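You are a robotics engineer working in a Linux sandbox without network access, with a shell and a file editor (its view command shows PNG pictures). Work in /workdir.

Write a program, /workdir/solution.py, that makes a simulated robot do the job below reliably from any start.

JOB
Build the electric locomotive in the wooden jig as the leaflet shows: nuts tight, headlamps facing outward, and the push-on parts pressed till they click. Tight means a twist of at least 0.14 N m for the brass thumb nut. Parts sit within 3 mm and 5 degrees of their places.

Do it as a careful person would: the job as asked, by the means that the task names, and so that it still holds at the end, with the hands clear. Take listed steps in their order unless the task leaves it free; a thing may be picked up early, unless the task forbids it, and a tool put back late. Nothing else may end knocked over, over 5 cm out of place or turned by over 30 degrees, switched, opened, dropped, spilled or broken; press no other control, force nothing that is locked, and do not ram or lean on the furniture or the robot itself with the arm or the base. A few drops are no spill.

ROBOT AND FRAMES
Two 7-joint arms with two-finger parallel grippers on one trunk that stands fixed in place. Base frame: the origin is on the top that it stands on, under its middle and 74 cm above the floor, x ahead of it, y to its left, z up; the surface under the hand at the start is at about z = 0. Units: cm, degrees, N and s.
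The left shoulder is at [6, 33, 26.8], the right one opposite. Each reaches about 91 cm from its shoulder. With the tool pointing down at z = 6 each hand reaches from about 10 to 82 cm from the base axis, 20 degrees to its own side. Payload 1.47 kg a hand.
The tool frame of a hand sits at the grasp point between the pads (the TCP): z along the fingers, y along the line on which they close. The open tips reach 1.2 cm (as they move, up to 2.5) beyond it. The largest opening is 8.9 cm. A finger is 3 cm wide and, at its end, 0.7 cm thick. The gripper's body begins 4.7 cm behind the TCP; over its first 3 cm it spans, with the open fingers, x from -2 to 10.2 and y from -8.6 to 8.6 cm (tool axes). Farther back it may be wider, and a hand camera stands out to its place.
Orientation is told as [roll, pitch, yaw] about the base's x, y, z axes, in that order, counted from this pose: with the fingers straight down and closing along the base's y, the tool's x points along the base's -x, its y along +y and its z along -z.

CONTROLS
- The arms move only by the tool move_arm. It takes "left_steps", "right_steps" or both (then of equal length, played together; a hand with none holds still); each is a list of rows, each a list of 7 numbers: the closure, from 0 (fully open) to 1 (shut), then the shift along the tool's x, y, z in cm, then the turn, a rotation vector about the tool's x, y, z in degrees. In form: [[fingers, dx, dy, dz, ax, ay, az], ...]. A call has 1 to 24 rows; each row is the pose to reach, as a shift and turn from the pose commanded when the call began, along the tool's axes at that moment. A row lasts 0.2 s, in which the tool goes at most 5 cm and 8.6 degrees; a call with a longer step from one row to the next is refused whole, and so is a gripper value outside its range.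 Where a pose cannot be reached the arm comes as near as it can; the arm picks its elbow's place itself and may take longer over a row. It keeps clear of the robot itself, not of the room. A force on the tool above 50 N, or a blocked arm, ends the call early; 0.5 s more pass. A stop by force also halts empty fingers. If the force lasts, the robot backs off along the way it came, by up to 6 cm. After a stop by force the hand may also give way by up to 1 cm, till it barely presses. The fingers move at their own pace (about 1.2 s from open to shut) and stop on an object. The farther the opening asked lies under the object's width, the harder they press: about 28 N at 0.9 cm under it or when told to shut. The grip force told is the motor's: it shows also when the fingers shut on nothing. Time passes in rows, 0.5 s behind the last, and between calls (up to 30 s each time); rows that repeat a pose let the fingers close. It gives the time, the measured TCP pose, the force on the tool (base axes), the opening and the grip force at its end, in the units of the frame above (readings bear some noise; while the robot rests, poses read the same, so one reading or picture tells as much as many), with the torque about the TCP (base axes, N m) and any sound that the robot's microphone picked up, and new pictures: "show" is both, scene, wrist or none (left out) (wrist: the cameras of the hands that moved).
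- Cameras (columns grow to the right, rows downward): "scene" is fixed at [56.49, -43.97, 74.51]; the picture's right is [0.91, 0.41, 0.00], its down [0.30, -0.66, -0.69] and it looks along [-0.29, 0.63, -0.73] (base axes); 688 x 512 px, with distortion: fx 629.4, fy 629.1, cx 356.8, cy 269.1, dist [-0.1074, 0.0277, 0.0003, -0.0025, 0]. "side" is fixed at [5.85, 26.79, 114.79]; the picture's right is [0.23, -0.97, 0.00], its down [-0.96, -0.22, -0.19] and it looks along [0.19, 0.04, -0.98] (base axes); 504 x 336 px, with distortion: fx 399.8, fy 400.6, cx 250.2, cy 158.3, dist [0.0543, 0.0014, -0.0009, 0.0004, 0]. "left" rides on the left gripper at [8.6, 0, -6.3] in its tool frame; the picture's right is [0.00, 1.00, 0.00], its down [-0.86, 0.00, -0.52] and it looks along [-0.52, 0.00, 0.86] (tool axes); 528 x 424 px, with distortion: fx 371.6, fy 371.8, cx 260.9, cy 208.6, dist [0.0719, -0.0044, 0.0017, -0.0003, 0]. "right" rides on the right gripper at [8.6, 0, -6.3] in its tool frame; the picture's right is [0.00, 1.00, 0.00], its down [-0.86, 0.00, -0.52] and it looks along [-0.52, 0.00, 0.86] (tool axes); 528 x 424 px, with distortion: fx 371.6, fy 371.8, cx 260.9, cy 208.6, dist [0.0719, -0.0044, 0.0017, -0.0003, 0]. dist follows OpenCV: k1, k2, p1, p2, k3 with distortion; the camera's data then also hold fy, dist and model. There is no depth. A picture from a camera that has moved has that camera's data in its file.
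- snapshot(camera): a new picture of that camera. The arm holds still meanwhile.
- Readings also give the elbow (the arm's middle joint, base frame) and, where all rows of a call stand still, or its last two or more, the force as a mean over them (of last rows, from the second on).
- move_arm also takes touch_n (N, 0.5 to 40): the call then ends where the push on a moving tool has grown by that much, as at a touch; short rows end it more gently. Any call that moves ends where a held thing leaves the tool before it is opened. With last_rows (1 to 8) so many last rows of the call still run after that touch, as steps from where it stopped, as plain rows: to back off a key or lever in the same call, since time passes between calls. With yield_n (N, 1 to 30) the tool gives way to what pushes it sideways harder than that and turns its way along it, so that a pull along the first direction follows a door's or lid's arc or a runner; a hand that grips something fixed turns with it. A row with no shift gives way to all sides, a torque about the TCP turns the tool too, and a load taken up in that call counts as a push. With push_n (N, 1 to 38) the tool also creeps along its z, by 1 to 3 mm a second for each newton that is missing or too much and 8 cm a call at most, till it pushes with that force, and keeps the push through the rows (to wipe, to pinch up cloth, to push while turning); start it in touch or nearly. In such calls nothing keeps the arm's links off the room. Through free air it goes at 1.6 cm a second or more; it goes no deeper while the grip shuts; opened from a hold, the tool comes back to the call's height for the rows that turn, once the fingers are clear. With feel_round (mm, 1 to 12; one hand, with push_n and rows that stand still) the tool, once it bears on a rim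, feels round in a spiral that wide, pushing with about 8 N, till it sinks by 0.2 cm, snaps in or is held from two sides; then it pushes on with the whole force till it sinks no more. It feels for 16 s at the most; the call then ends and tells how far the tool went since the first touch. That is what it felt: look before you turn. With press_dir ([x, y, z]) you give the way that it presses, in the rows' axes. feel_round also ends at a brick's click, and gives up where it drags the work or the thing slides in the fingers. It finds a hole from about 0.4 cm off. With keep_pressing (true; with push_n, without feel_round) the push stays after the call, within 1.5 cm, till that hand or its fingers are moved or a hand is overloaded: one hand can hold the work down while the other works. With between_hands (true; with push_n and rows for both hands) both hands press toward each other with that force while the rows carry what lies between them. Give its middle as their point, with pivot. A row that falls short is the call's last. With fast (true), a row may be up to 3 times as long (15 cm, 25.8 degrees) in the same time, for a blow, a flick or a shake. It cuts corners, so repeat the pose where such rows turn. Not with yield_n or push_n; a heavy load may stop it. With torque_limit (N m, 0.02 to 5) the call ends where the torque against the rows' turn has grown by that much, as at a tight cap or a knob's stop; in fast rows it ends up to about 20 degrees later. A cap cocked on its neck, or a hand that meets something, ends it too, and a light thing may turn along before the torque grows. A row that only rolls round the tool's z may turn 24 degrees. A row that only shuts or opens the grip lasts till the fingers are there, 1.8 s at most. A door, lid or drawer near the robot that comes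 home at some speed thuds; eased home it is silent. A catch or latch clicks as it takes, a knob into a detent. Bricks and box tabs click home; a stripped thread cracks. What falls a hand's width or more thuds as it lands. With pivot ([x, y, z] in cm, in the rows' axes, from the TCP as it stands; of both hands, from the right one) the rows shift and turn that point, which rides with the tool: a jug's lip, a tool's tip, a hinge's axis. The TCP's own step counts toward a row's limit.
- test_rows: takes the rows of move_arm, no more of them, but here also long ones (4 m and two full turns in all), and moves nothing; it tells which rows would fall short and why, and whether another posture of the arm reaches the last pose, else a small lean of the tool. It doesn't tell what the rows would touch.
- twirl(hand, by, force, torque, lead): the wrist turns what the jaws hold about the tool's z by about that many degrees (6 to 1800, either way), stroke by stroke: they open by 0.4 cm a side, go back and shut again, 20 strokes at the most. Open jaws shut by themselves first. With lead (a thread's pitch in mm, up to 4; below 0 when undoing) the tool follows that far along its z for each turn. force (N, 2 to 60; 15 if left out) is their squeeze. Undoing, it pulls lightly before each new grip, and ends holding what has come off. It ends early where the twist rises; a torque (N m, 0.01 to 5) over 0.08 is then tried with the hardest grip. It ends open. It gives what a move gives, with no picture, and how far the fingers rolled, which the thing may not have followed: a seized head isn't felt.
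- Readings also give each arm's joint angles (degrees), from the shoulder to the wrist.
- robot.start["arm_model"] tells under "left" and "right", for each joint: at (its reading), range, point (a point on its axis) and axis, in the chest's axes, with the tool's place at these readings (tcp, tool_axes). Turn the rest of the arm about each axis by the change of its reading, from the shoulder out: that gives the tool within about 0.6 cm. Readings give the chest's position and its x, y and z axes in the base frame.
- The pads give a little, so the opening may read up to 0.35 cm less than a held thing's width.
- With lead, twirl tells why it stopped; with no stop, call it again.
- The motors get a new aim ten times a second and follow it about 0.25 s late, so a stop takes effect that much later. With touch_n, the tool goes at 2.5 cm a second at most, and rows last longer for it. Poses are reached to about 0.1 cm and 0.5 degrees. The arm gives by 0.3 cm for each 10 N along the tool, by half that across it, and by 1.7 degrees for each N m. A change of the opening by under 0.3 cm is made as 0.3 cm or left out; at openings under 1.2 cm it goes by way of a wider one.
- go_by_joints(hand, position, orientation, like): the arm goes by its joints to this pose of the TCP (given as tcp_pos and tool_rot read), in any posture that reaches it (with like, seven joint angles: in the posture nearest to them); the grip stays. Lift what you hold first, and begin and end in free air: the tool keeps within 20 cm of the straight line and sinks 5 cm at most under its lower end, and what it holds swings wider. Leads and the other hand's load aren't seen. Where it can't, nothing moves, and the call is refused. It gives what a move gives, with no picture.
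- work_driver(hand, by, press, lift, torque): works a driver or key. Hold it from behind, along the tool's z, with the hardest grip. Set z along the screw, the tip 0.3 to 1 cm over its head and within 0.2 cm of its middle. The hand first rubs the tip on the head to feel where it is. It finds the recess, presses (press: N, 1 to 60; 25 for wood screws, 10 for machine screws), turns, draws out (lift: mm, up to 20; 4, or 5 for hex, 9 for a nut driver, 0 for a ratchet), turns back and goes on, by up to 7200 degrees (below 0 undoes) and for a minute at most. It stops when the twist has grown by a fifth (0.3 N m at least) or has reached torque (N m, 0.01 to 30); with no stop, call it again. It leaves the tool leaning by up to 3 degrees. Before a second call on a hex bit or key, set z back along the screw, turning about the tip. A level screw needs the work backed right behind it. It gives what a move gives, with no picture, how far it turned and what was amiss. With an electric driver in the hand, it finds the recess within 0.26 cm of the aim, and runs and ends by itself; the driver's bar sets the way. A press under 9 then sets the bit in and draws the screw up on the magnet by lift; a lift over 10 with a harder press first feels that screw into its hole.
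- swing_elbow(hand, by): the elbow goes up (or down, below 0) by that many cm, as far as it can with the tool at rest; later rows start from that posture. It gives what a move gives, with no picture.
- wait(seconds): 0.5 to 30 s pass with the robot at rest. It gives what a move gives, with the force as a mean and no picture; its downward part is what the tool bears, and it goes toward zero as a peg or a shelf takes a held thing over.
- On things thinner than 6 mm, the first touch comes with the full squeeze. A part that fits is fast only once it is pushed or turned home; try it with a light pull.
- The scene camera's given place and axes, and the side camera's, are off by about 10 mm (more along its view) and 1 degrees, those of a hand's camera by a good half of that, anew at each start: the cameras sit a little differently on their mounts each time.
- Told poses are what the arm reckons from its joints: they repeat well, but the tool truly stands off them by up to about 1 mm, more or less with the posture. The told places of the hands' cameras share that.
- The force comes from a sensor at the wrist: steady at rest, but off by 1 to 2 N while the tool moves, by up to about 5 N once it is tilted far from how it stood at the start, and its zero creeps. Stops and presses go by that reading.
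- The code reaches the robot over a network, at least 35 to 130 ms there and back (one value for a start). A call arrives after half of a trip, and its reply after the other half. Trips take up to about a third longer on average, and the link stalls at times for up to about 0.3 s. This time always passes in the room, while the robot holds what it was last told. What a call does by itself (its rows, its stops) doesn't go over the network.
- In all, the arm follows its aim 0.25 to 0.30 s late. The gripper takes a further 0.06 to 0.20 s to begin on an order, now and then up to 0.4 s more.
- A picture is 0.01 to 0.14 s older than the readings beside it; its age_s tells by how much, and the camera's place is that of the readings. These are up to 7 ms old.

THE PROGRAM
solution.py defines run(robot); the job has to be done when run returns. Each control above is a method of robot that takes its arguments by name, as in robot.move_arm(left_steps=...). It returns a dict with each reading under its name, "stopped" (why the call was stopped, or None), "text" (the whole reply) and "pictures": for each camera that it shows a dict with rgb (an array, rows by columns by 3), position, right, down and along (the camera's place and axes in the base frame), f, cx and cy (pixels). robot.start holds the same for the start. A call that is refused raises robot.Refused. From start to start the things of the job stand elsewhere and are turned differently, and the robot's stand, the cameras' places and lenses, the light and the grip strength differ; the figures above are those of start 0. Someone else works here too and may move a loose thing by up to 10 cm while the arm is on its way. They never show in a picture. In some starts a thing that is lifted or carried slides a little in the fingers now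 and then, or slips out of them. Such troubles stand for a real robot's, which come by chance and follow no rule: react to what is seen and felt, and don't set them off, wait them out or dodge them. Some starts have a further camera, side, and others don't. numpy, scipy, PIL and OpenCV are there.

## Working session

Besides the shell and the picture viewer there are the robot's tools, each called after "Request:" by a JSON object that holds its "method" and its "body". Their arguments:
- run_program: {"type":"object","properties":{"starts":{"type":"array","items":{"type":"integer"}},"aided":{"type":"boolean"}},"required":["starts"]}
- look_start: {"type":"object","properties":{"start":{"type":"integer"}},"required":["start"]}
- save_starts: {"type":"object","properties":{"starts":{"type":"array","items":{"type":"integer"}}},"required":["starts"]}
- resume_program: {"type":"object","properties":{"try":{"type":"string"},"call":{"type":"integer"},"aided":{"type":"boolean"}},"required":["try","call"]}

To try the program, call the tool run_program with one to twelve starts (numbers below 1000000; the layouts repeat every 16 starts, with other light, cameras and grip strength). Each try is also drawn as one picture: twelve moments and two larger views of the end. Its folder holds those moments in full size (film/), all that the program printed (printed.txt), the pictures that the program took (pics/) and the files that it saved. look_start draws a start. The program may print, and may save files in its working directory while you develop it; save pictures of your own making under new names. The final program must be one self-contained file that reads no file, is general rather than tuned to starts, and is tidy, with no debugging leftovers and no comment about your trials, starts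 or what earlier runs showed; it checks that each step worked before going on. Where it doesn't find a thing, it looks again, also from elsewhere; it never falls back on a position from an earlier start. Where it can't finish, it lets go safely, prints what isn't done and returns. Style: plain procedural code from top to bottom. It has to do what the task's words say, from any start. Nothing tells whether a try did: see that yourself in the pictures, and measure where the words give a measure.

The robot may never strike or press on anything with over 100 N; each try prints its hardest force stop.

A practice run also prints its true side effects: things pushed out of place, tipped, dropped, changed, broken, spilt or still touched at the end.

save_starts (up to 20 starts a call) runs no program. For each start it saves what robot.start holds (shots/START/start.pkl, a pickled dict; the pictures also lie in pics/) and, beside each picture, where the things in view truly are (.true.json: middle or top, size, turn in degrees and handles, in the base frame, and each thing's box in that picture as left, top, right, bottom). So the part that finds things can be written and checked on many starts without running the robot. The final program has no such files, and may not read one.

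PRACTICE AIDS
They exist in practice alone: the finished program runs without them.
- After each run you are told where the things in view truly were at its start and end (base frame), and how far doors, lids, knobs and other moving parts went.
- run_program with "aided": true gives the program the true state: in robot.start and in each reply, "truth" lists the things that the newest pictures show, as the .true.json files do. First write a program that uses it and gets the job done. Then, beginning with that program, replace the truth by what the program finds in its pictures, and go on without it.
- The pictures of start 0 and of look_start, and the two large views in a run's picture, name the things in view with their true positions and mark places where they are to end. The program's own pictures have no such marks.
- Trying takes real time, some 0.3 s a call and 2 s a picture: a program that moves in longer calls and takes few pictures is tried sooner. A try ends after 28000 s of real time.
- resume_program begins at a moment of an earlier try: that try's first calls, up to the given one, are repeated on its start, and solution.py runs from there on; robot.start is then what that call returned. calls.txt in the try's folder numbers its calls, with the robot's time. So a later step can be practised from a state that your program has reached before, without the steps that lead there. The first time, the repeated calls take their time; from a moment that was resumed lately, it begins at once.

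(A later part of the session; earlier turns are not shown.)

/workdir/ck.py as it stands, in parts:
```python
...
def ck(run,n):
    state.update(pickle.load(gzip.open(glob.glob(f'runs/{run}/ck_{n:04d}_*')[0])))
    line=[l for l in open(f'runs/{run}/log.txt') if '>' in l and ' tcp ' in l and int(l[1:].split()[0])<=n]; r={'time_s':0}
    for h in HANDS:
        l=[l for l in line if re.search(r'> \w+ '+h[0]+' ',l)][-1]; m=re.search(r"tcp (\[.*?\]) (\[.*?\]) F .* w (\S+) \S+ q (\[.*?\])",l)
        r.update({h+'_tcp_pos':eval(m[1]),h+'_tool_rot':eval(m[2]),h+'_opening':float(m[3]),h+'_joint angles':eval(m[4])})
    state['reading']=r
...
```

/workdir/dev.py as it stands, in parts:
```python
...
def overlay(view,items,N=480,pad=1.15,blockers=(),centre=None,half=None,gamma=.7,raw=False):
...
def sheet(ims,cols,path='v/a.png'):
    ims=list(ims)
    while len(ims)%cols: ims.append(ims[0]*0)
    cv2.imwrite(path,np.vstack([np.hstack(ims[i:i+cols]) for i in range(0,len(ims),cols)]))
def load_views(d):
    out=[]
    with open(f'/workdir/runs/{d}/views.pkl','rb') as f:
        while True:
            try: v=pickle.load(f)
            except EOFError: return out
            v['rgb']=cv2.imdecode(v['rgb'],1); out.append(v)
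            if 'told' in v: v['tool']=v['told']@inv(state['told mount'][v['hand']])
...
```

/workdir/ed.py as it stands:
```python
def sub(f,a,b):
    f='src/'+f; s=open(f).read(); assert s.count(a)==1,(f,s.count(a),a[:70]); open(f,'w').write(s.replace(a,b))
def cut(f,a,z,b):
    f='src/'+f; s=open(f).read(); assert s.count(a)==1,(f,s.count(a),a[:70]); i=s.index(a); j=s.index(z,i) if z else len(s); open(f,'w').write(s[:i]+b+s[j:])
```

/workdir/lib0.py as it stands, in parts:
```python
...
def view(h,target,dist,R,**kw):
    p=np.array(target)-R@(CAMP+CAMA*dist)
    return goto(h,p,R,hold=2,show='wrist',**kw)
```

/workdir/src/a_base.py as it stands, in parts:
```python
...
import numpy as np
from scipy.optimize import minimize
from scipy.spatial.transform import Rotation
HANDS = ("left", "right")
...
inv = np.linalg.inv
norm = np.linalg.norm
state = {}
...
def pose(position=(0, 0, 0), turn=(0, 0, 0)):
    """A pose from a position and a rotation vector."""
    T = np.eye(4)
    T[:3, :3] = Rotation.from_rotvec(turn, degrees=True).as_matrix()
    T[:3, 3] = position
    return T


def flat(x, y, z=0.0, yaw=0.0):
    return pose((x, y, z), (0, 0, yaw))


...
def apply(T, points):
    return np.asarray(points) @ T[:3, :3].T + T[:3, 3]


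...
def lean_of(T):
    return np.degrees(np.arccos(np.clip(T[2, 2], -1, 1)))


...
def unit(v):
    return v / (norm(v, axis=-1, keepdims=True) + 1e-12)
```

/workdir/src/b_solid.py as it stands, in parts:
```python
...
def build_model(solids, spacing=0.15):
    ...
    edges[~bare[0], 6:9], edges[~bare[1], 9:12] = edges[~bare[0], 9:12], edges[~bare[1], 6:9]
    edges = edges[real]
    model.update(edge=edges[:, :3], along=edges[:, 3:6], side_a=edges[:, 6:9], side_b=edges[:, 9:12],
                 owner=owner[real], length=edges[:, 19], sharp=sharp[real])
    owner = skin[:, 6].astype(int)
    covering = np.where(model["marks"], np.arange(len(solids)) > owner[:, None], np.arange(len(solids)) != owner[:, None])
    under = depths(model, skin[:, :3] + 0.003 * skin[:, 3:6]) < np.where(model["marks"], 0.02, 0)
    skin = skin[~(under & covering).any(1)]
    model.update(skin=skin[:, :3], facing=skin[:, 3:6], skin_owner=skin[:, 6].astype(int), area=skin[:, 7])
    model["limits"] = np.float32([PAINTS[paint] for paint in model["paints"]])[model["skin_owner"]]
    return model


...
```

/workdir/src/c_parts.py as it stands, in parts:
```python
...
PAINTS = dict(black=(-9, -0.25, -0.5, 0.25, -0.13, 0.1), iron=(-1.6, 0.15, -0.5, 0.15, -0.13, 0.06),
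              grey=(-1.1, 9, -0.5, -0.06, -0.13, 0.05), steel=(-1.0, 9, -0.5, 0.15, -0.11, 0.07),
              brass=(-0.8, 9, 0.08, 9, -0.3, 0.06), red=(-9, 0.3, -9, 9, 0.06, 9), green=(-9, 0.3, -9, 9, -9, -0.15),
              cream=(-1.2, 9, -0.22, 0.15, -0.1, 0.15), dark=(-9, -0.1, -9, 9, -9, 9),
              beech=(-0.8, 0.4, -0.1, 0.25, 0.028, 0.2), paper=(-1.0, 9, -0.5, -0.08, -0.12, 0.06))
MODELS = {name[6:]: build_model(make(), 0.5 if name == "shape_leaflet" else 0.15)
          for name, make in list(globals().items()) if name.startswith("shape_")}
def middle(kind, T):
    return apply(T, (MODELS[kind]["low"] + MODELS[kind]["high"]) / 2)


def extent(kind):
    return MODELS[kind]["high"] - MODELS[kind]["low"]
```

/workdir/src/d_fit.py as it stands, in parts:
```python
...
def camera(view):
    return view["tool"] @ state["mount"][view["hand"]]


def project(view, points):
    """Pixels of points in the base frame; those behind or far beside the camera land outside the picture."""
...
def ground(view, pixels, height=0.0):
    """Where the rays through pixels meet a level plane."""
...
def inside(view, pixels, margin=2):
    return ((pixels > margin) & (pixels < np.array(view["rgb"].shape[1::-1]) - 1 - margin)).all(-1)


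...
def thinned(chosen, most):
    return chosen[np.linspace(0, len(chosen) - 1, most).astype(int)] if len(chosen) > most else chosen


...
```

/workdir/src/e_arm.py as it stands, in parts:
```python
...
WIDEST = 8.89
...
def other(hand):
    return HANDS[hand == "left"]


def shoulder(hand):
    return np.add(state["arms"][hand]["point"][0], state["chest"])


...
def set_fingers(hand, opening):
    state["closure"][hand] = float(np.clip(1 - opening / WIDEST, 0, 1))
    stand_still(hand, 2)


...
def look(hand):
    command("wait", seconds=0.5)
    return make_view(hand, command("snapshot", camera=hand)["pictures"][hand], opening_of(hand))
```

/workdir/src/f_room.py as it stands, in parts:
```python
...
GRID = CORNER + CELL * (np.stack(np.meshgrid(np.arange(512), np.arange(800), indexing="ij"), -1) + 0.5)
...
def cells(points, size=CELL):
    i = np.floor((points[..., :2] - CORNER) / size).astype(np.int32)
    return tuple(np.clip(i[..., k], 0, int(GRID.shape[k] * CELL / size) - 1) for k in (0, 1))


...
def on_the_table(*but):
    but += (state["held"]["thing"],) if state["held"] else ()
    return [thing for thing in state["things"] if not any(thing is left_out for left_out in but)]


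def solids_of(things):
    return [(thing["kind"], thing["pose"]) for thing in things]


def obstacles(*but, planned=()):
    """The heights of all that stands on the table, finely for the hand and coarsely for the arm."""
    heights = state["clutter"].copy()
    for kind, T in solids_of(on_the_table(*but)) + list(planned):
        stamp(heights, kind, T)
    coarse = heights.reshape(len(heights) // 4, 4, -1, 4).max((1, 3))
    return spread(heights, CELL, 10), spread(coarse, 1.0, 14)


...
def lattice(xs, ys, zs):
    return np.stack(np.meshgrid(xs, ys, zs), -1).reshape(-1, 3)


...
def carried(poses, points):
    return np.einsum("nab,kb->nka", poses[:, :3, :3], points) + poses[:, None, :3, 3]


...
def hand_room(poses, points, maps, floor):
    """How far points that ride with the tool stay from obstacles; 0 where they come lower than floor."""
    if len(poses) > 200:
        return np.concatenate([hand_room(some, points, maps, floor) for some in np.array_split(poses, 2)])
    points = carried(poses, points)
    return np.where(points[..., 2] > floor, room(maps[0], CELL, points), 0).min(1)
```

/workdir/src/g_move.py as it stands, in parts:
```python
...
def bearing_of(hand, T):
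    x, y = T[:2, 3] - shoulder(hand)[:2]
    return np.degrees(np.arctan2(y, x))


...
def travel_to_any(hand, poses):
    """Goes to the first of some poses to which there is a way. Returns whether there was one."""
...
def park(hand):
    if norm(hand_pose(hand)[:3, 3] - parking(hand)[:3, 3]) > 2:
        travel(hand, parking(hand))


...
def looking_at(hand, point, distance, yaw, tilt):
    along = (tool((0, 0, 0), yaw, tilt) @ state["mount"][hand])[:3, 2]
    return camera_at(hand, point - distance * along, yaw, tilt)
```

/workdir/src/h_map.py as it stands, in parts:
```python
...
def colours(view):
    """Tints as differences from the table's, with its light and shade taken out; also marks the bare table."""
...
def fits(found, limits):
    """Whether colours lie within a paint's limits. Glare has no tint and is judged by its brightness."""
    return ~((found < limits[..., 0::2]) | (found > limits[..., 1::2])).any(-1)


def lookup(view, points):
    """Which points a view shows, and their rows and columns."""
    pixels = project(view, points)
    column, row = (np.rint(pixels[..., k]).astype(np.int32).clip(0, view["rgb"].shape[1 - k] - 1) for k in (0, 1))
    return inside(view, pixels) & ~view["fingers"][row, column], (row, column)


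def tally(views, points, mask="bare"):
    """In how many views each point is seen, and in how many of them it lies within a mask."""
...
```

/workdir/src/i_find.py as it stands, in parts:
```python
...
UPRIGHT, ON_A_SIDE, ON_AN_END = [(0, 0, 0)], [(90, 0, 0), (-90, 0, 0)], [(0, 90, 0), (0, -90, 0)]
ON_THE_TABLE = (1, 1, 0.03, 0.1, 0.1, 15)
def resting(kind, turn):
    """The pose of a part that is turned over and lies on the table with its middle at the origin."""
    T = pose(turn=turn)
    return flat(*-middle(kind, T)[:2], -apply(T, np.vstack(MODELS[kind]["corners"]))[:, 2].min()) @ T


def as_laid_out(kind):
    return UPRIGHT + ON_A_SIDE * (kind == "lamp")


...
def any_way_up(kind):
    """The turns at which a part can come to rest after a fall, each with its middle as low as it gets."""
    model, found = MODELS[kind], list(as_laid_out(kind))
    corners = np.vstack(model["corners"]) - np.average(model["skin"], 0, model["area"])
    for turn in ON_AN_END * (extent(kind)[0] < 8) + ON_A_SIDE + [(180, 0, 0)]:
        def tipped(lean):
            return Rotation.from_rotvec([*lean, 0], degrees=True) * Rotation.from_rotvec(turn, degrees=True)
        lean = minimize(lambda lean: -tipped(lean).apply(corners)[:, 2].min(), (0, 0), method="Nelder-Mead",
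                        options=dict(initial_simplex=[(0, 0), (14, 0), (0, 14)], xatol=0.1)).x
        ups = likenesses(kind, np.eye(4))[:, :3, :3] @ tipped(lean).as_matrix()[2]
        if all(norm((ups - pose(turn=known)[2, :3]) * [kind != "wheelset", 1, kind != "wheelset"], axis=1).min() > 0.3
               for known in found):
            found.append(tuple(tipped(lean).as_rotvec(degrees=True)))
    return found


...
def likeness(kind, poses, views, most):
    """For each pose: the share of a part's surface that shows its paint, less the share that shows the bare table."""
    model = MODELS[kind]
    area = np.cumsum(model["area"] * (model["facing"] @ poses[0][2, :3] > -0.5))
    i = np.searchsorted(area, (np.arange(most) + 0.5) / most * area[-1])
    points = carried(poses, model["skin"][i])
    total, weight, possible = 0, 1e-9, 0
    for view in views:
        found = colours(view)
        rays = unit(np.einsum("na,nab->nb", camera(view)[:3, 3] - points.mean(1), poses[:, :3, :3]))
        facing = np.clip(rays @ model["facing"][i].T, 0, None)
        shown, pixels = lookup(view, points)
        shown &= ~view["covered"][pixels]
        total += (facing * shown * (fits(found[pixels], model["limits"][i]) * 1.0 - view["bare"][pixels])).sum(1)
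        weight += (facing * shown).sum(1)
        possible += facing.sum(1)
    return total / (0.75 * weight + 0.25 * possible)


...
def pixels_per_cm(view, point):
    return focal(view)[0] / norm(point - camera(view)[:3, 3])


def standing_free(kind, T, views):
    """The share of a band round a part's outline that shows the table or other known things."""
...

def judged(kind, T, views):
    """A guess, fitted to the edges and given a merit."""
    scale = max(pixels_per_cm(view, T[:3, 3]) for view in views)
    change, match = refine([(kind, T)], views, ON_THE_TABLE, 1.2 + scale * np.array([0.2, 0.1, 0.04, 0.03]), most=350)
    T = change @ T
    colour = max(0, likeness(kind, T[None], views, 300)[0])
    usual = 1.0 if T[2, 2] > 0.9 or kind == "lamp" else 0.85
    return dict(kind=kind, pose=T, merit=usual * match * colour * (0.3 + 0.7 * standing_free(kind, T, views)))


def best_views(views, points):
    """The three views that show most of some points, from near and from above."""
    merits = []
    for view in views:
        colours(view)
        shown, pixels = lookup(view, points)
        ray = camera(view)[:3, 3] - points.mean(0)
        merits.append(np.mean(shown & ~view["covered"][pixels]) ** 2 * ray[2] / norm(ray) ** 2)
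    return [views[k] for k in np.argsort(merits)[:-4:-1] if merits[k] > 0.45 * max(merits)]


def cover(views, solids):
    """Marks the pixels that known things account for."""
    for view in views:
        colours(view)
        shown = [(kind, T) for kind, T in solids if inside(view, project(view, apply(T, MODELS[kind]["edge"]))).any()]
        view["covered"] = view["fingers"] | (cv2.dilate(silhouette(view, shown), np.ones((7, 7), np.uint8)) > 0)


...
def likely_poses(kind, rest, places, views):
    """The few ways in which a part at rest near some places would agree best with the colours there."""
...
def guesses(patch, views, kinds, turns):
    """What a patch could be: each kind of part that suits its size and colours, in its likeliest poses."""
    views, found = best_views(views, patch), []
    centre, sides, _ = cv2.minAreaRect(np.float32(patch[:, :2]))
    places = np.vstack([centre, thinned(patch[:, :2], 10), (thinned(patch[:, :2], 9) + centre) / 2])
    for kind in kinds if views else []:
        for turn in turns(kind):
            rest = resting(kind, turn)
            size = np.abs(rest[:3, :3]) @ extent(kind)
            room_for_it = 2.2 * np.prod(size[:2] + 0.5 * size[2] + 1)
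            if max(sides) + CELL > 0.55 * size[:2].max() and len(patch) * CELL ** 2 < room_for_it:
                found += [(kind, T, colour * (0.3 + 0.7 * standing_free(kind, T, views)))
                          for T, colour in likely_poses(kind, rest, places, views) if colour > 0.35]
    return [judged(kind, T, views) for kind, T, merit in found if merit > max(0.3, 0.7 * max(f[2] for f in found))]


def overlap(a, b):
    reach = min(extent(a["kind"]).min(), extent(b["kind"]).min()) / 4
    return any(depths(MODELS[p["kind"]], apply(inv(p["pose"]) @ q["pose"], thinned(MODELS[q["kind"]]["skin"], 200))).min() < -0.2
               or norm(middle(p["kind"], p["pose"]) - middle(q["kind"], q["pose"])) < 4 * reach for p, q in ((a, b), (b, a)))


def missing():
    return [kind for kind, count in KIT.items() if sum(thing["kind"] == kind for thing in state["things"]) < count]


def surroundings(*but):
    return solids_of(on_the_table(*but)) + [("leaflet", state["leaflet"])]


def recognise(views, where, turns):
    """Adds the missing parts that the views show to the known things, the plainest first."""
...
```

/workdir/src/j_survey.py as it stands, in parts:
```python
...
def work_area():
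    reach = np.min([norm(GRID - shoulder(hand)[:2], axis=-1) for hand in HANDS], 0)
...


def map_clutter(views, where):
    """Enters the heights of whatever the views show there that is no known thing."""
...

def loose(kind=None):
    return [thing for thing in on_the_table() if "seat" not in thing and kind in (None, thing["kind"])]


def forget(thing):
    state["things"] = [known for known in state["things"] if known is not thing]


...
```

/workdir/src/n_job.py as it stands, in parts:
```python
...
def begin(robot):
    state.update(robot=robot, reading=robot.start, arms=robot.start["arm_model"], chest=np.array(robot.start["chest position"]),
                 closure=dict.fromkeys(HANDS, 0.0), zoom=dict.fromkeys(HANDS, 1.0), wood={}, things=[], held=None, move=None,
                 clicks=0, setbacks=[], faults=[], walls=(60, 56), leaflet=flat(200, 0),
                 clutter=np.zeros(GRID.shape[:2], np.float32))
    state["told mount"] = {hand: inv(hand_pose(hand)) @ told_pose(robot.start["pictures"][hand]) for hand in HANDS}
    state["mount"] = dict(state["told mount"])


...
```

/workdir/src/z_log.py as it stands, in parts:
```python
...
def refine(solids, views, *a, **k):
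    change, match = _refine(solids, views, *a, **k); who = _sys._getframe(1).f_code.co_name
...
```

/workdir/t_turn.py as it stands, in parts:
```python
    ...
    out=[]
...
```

```bash
cd /workdir && sed -i 's/ON_AN_END \* (extent(kind)\[0\] < 8) + ON_A_SIDE/ON_AN_END * int(extent(kind)[0] < 8) + ON_A_SIDE/' src/i_find.py && (timeout 570 python t_turn.py 3 chassis wheelset motor footplate disc nut board speaker cab > o0 2>&1 &  timeout 570 python t_turn.py 3 bonnet coupling roof pantograph lamp > o1 2>&1; wait); cat o0 o1
```

```text
chassis [0. 1. 0.]: FAIL(6s)
wheelset [0. 1. 0.]: 10l 0l (9s)
motor [0. 1. 0.]: FAIL(9s) | [ 0. 0. -1.]: FAIL(2s)
footplate [ 0. 0. -1.]: FAIL(7s)
disc [-1.  0.1 -0. ]: 11l 0l (4s) | [ 0. 0. -1.]: 26l 9l 0l (6s)
nut [-1.  0.1 0. ]: FAIL(4s) | [ 0. 0. -1.]: FAIL(2s)
board [-1. 0. 0.]: 12l 0l (10s) | [0. 1. 0.]: 10l 0l (3s) | [-0. -0.3 -0.9]: FAIL(3s)
speaker [-0.9 0.3 0.3]: 10r 0l (5s) | [ 0. 0. -1.]: FAIL(2s)
cab [-1. 0. 0.]: 10r 0r (14s) | [0. 1. 0.]: 13l 0r (3s) | [ 0. 0. -1.]: 21r 9r 0r (7s)
bonnet [-1. 0. 0.]: 8r 0r (10s) | [1. 0. 0.]: 13r 0r (2s) | [0. 1. 0.]: 17r 9r 0r (5s) | [ 0. -1. 0.]: 10r 0r (3s) | [ 0.1 -0. -1. ]: 20r 9r 0r (5s)
coupling [-1. 0. 0.]: 18l 11l 1l (4s) | [1. 0. 0.]: 14r 1r (3s) | [0. 1. 0.]: FAIL(2s) | [ 0. -1. 0.]: FAIL(2s) | [ 0. 0. -1.]: 28l 21l 10r 1r (9s)
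roof [-1. 0. 0.]: 10r 0l (11s) | [ 0.  0.4 -0.9]: FAIL(2s)
pantograph [-1.  0.  0.2]: FAIL(10s) | [-0.  1.  0.3]: 12r 0r (3s) | [-0.5 0. -0.9]: FAIL(4s)
lamp [0. 1. 0.]: 18r 11r 0r (11s) | [ 0. -1. 0.]: 18r 11r 0r (6s) | [-1. 0. 0.]: 19r 12r 0r (4s) | [1. 0. 0.2]: 13r 0r (2s)
```

```bash
cd /workdir && python - <<'E'
from ed import *
# ---- small parts of the base
sub('b_solid.py','''    model.update(skin=skin[:, :3], facing=skin[:, 3:6], skin_owner=skin[:, 6].astype(int), area=skin[:, 7])
''','''    model.update(skin=skin[:, :3], facing=skin[:, 3:6], skin_owner=skin[:, 6].astype(int), area=skin[:, 7],
                 centre=np.average(skin[:, :3], 0, skin[:, 7]))
''')
sub('i_find.py','''    model, found = MODELS[kind], list(as_laid_out(kind))
    corners = np.vstack(model["corners"]) - np.average(model["skin"], 0, model["area"])
    for turn in ON_AN_END * int(extent(kind)[0] < 8) + ON_A_SIDE''','''    corners, found = np.vstack(MODELS[kind]["corners"]) - MODELS[kind]["centre"], list(as_laid_out(kind))
    for turn in ON_AN_END + ON_A_SIDE''')
sub('i_find.py','''initial_simplex=[(0, 0), (14, 0), (0, 14)]''','''initial_simplex=[(0, 0), (first, 0), (0, first)]''')
sub('i_find.py','''        def tipped(lean):''','''        first = 3 if turn[0] < 180 else 14

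        def tipped(lean):''')
sub('i_find.py','''model["area"] * (model["facing"] @ poses[0][2, :3] > -0.5))''','''model["area"] * (model["facing"] @ poses[:20, 2, :3].T > -0.5).any(1))''')
cut('i_find.py','def judged','def best_views','''def judged(kind, T, views, spread=ON_THE_TABLE, blockers=()):
    """A guess, fitted to the edges and given a merit."""
    scale = max(pixels_per_cm(view, T[:3, 3]) for view in views)
    change, match = refine([(kind, T)], views, spread, 1.2 + scale * np.array([0.2, 0.1, 0.04, 0.03]), blockers, 350)
    T = change @ T
    colour = max(0, likeness(kind, T[None], views, 300)[0])
    return dict(kind=kind, pose=T, merit=match * colour * (0.3 + 0.7 * standing_free(kind, T, views)))


''')
sub('h_map.py','''    return inside(view, pixels) & ~view["fingers"][row, column], (row, column)''','''    shown = inside(view, pixels) & ~view["fingers"][row, column]
    if "depth" in view:
        shown &= norm(points - camera(view)[:3, 3], axis=-1) < view["depth"][row, column] + 0.1
    return shown, (row, column)''')
cut('j_survey.py','def loose(',None,'''def loose(kind=None):
    return [thing for thing in on_the_table() if "seat" not in thing and kind in (None, thing["kind"])]


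def forget(thing):
    state["things"] = [known for known in state["things"] if known is not thing]
''')
open('src/j_t_lost.py','w').write('''

# ---------------------------------------------------------------- finding a part that has gone astray

ANYHOW = (1, 1, 1, 15, 15, 15)


def render(view, solids):
    """For each pixel: how far off the nearest of some solids is, a number for its face and the limits of its paint."""
    shape, eye = view["rgb"].shape[:2], camera(view)[:3, 3]
    rays = unit(ground(view, np.indices(shape)[::-1].reshape(2, -1).T) - eye).reshape(*shape, 3)
    depth, faces, limits, count = np.full(shape, np.inf), np.zeros(shape, int), np.zeros((*shape, 6), np.float32), 1
    for kind, T in solids:
        model = MODELS[kind]
        heights = model["normals"] @ apply(inv(T), eye) - model["levels"]
        for corners, paint, planes in zip(model["corners"], model["paints"], np.split(np.arange(len(heights)), model["firsts"][1:])):
            outline = cv2.convexHull(np.rint(project(view, apply(T, corners))).astype(np.int32))
            pixels, planes = np.nonzero(cv2.fillConvexPoly(np.zeros(shape, np.uint8), outline, 1)), planes[heights[planes] > 0]
            reach = heights[planes] / np.maximum(-rays[pixels] @ T[:3, :3] @ model["normals"][planes].T, 1e-3)
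            nearer = reach.max(1) < depth[pixels] + 0.002
            pixels, reach = tuple(np.array(pixels)[:, nearer]), reach[nearer]
            depth[pixels], faces[pixels], limits[pixels] = reach.max(1), count + planes[reach.argmax(1)], PAINTS[paint]
        count += len(heights)
    return depth, faces, limits


def against_the_known(view, solids):
    """A copy of a view in which all that looks as the known solids should counts as bare background."""
    found, (depth, faces, limits) = colours(view), render(view, solids)
    usual = fits(found, limits) & (faces > 0)
    shades = ndimage.median(found[..., 0], faces * usual, np.arange(faces.max() + 1))
    usual &= np.abs(found[..., 0] - shades[faces]) < 0.3
    odd = cv2.morphologyEx(np.uint8(~usual & ~view["bare"]), cv2.MORPH_OPEN, np.ones((3, 3), np.uint8))
    return dict(view, bare=odd == 0, covered=view["fingers"], depth=depth)


def odd_patches(views, place, radius):
    """Groups of points near a place at which all views show something unknown, the largest first."""
    points = lattice(*[np.arange(-radius, radius, 0.4)] * 2, np.arange(0.4, 14, 0.4)) + place * [1, 1, 0]
    seen, bare = tally(views, points)
    points = points[(seen > 1) & (bare == 0) & work_area()[cells(points)]]
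    taken = np.zeros(GRID.shape[:2], np.uint8)
    taken[cells(points)] = 1
    labels = cv2.connectedComponents(cv2.dilate(taken, np.ones((3, 3), np.uint8)))[1][cells(points)]
    return sorted((points[labels == k] for k in set(labels) if (labels == k).sum() > 5), key=len, reverse=True)


def random_poses(places, turns, anchors):
    """Poses with the given turns that bring points of a part to places."""
    poses = np.tile(np.eye(4), (len(places), 1, 1))
    poses[:, :3, :3], poses[:, :3, 3] = turns.as_matrix(), places - turns.apply(anchors)
    return poses


def any_attitude(kind, patch, views):
    """The few poses, however turned, in which a part agrees best with the colours at a patch: by trial and selection."""
    dice, model, count = state["dice"], MODELS[kind], 4096
    anchors = (dice.choice(model["skin"], count) + model["centre"]) / 2
    poses = random_poses(dice.choice(patch, count), Rotation.from_quat(dice.normal(size=(count, 4))), anchors)
    merits = likeness(kind, poses, views, 60)
    for kept, step in zip((256, 128, 64, 48, 32, 24, 16, 12, 8), np.geomspace(0.4, 0.06, 9)):
        poses = np.repeat(poses[np.argsort(-merits)[:kept]], 20, 0)
        steps = dice.normal(0, step, (len(poses), 6)) * (np.arange(len(poses)) % 20 > 0)[:, None]
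        turns = Rotation.from_matrix(poses[:, :3, :3]) * Rotation.from_rotvec(steps[:, 3:] * 2 / np.roll(extent(kind), 1).clip(2))
        poses = random_poses(carried(poses, model["centre"][None])[:, 0] + steps[:, :3], turns, model["centre"])
        merits = likeness(kind, poses, views, 60 + 4000 // kept).reshape(kept, 20)
        poses, merits = poses[20 * np.arange(kept) + merits.argmax(1)], merits.max(1)
    return poses[np.argsort(-merits)]


def best_guess(kind, poses, views, spread, solids):
    found = [judged(kind, T, views, spread, solids) for T in poses]
    found = [guess for guess in found if not any(overlap(guess, dict(kind=k, pose=T)) for k, T in solids[:-1])]
    return max(found, key=lambda guess: guess["merit"], default=dict(kind=kind, pose=np.eye(4), merit=0))


def views_round(place, distances, tilts):
    """Pictures of a place from three sides, with the nearer hand."""
    hand = min(HANDS, key=lambda hand: norm(place[:2] - shoulder(hand)[:2]))
    park(other(hand))
    set_fingers(hand, WIDEST)
    views, facing = [], bearing_of(hand, pose(place)) + 180 + state["dice"].uniform(-20, 20)
    for turn in (0, 75, -75, 35, -35, 110, -110):
        poses = [looking_at(hand, place, distance, facing + turn, tilt) for tilt in tilts for distance in distances]
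        if len(views) < 3 and travel_to_any(hand, poses):
            views.append(look(hand))
    return views


def make_out(thing, views):
    """How a part lies that is near its supposed place: at rest on the table, or else perched on something."""
    kind, place, solids = thing["kind"], middle(thing["kind"], thing["pose"]), surroundings(thing)
    views = [against_the_known(view, solids) for view in views]
    poses = [thing["pose"]] + [T for patch in odd_patches(views, place, 3 + extent(kind).max() / 2)[:2]
                               for T in any_attitude(kind, patch, views)]
    free = best_guess(kind, poses, views, ANYHOW, solids)
    places = np.vstack([place, middle(kind, free["pose"]) + lattice(*[(0, -0.5, 0.5)] * 2, [0])])
    poses = [T for turn in any_way_up(kind) for T, _ in likely_poses(kind, resting(kind, turn), places, views)]
    at_rest = best_guess(kind, poses, views, ON_THE_TABLE, solids)
    leaning = hand_room(free["pose"][None], MODELS[kind]["edge"], obstacles(thing, clutter=0), -9)[0] < 0.5
    if at_rest["merit"] > (0.85 if leaning else 0.6) * free["merit"]:
        return dict(at_rest, perched=False)
    return dict(free, perched=True)


def look_closely(thing):
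    """Makes sure of a part that may have come to lie in any way, or forgets it. Returns whether it is there."""
    place = middle(thing["kind"], thing["pose"])
    views = views_round(place, np.array([21, 26, 32]) + extent(thing["kind"]).max() / 2, (0, 15, -15, 30))
    if len(views) > 1:
        thing.update(make_out(thing, views), roomy=False)
        thing["astray"] = thing["perched"] or thing["pose"][2, 2] < 0.9
        if thing["merit"] < 0.1:
            forget(thing)
        map_clutter(views, work_area() & (norm(GRID - place[:2], axis=-1) < 6 + extent(thing["kind"]).max() / 2))
    return thing["merit"] >= 0.1


def update_map(views, where):
    """Forgets the parts that have left their places, finds the missing ones and enters the rest as clutter."""
    for thing in loose():
        if where[cells(thing["pose"][:3, 3])]:
            cover(views, surroundings(thing))
            shown = best_views(views, apply(thing["pose"], thinned(MODELS[thing["kind"]]["skin"], 60)))
            if shown and likeness(thing["kind"], thing["pose"][None], shown, 200)[0] < -0.1:
                forget(thing)
    count = len(state["things"])
    recognise(views, where, any_way_up)
    map_clutter(views, where)
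    for thing in state["things"][count:]:
        look_closely(thing)


def search(place):
    """Looks round a place for the missing parts, first on the table and then on whatever stands there."""
    views = views_round(place * [1, 1, 0], (36, 42), (15, 30, 0, -15))
    if views:
        update_map(views, work_area() & (norm(GRID - place[:2], axis=-1) < 18))
    for kind in missing() if len(views) > 1 else []:
        solids = surroundings()
        copies = [against_the_known(view, solids) for view in views]
        found = [best_guess(kind, any_attitude(kind, patch, copies), copies, ANYHOW, solids)
                 for patch in odd_patches(copies, place, 18)[:5]]
        for guess in sorted(found, key=lambda guess: -guess["merit"])[:3]:
            if guess["merit"] > 0.02 and kind in missing():
                state["things"].append(guess)
                look_closely(guess)
''')
sub('a_base.py','from scipy.optimize import minimize','from scipy import ndimage\nfrom scipy.optimize import minimize')
sub('f_room.py','''def obstacles(*but, planned=()):''','''def obstacles(*but, planned=(), clutter=1):''')
sub('f_room.py','''heights = state["clutter"].copy()''','''heights = state["clutter"] * clutter''')
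sub('n_job.py','''clicks=0, setbacks=[], faults=[], walls=(60, 56), leaflet=flat(200, 0),''','''clicks=0, setbacks=[], faults=[], walls=(60, 56), leaflet=flat(200, 0), dice=np.random.default_rng(0),''')
sub('i_find.py','''    return [judged(kind, T, views) for kind, T, merit in found if merit > max(0.3, 0.7 * max(f[2] for f in found))]''','''    found = [judged(kind, T, views) for kind, T, merit in found if merit > max(0.3, 0.7 * max(f[2] for f in found))]
    return [dict(guess, merit=guess["merit"] * (1 if guess["pose"][2, 2] > 0.9 or guess["kind"] == "lamp" else 0.85)) for guess in found]''')
E
cat > t_lost.py <<'E'
exec(open('ck.py').read())
def case(run,call,nums):
    ck(run,call); state['dice']=np.random.default_rng(0); V={v['number']:v for v in load_views(run)}; return [V[n] for n in nums]
def oddsheet(views,copies,c,half,things,N=360):
    ims=[]
    for v,k in zip(views,copies):
        w=half*pixels_per_cm(v,c); p=project(v,c[None])[0]
        ims.append(overlay(v,solids_of(things),N=N,centre=p,half=w,blockers=surroundings(*things)))
    for v,k in zip(views,copies):
        w=half*pixels_per_cm(v,c); p=project(v,c[None])[0]; r=v['rgb'].copy(); r[~k['bare']]=r[~k['bare']]//2+np.uint8([127,0,127])
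        ims.append(overlay(dict(v,rgb=r),[],N=N,centre=p,half=w,raw=True))
    return ims
if __name__=='__main__':
    views=case('019_start17',589,(96,97,98)); th=loose('speaker')[0]; forget(th); t=time.process_time()
    S=surroundings(); C=[against_the_known(v,S) for v in views]; print(time.process_time()-t)
    P=odd_patches(C,np.array([26,0,0]),18); print([(len(p),p.mean(0).round(1)) for p in P],time.process_time()-t)
    F=[best_guess('speaker',any_attitude('speaker',p,C),C,ANYHOW,S) for p in P[:5]]
    print([(round(g['merit'],2),middle('speaker',g['pose']).round(1),lean_of(g['pose']).round()) for g in F],time.process_time()-t)
    g=max(F,key=lambda g:g['merit']); state['things'].append(g); r=make_out(g,views); print(r['merit'],r['perched'],middle('speaker',r['pose']),lean_of(r['pose']),time.process_time()-t)
    g.update(r); sheet(oddsheet(views,C,np.array([23.5,0,2]),12,[g],480),3)
E
python t_lost.py 2>&1 | sed 's/np.float64//g; s/array//g'
```

```text
1.0582535589999997
[(519, ([9.3, 1.2, 7.9])), (485, ([42.7, -2.9,  8.9])), (301, ([42.3,  8.7,  5.5])), (220, ([26.5, -0.3,  1.9])), (82, ([ 22.5, -14.3,   4.2])), (39, ([19.8,  2.4,  6.1])), (36, ([  8.7, -11.3,   1.9])), (27, ([14.1, -2.2,  2.8])), (27, ([22.8, -7.9,  6.6])), (25, ([23.7, -2. ,  8.4])), (13, ([16.6,  2.8,  2.8])), (9, ([12.1, 15.2,  2.4]))] 1.4458984470000003
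[((0.04), ([7.2, 1.3, 5.2]), (83.0)), ((0.11), ([43.4, -7.7,  8.1]), (70.0)), ((0.22), ([44.5,  8. ,  2. ]), (55.0)), ((0.38), ([26.8, -0.6,  1.1]), (105.0)), ((0.1), ([ 22.1, -14.3,   3. ]), (112.0))] 15.227394083
0.34360970164921856 True [26.82 -0.59  1.1 ] 108.54865889672729 22.930699063
```

View /workdir/v/a.png

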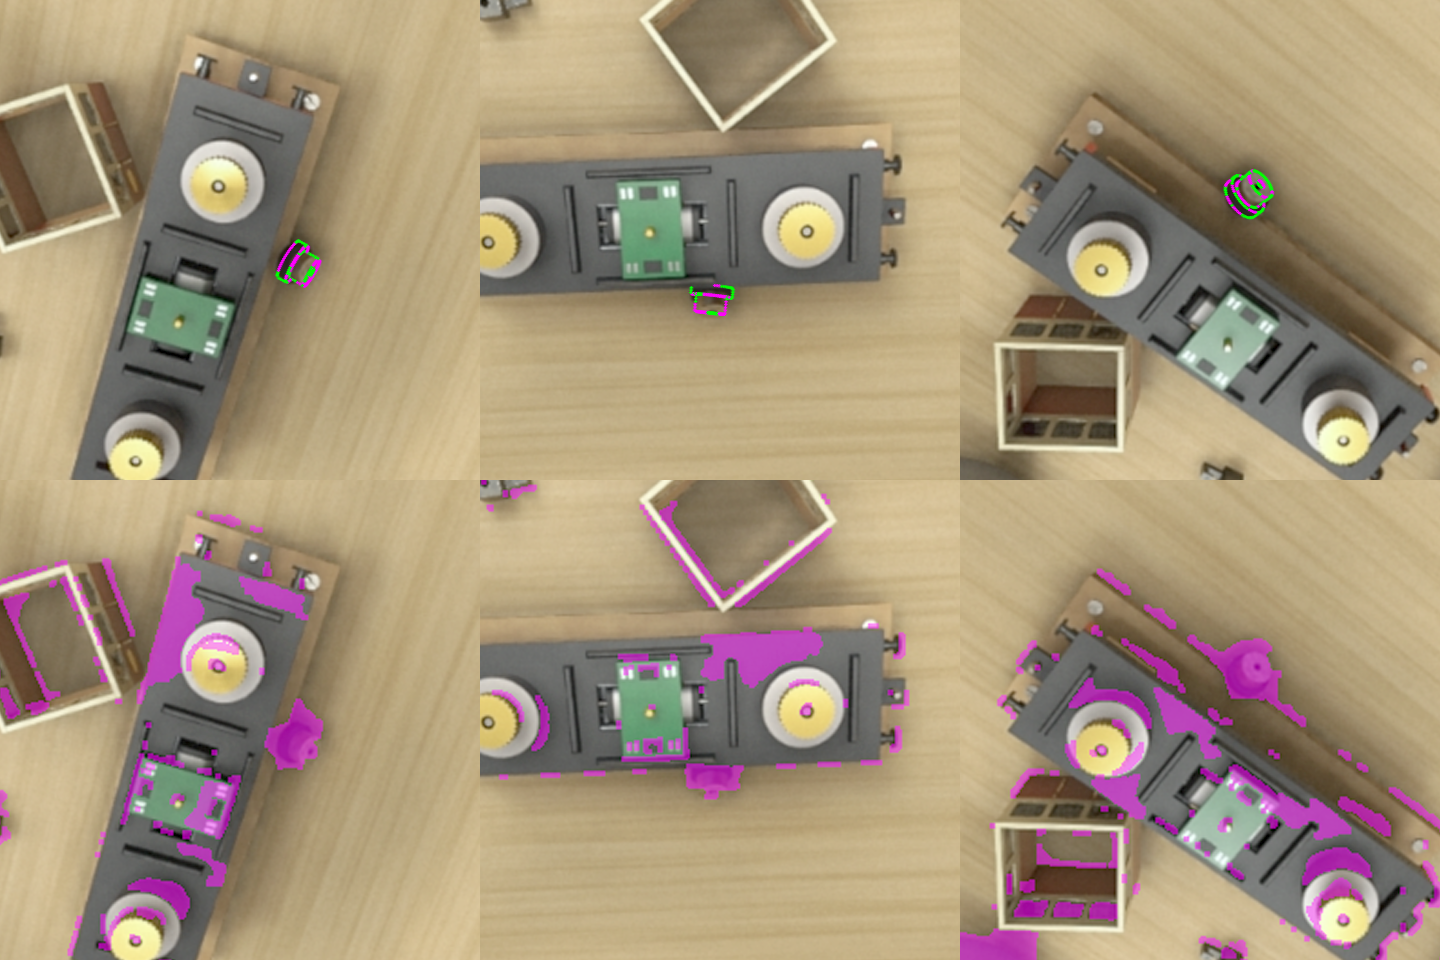

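```bash
cd /workdir && ls && wc -l src/*.py && cat build.py
```

```text
build.py
cam.py
ck
ck.py
db.pkl
dev.py
ed.py
fit5.pkl
fit5b.pkl
fit5c.pkl
fitdim.py
lg.sh
lib0.py
o0
o1
old
paints.pkl
pics
r0.pkl
r1.pkl
r2.pkl
rect.py
runs
sh2.py
shots
show.py
solution.py
src
start0
t.py
t2.py
t_lost.py
t_mock.py
t_plan.py
t_rec.py
t_self.py
t_turn.py
v
x_a.py
x_b.py
x_c.py
x_survey.py
    73 src/a_base.py
   136 src/b_solid.py
   142 src/c_parts.py
   213 src/d_fit.py
   131 src/e_arm.py
   114 src/f_room.py
   149 src/g_move.py
   108 src/h_map.py
   232 src/i_find.py
    77 src/j_survey.py
   147 src/j_t_lost.py
   207 src/k_plan.py
   163 src/l_handle.py
   203 src/m_seat.py
   137 src/n_job.py
    87 src/z_log.py
  2319 total
import sys,glob
parts=sorted(glob.glob('/workdir/src/[a-y]_*.py'))
s=''.join(open(p).read() for p in parts)
if len(sys.argv)>1:
    s+='\n\n'+open('/workdir/src/z_log.py').read()
    for a in sys.argv[1:]:
        if a!='log': s+='\n\n'+open(a).read()
open('/workdir/solution.py','w').write(s); print(len(s.splitlines()),'lines')
```

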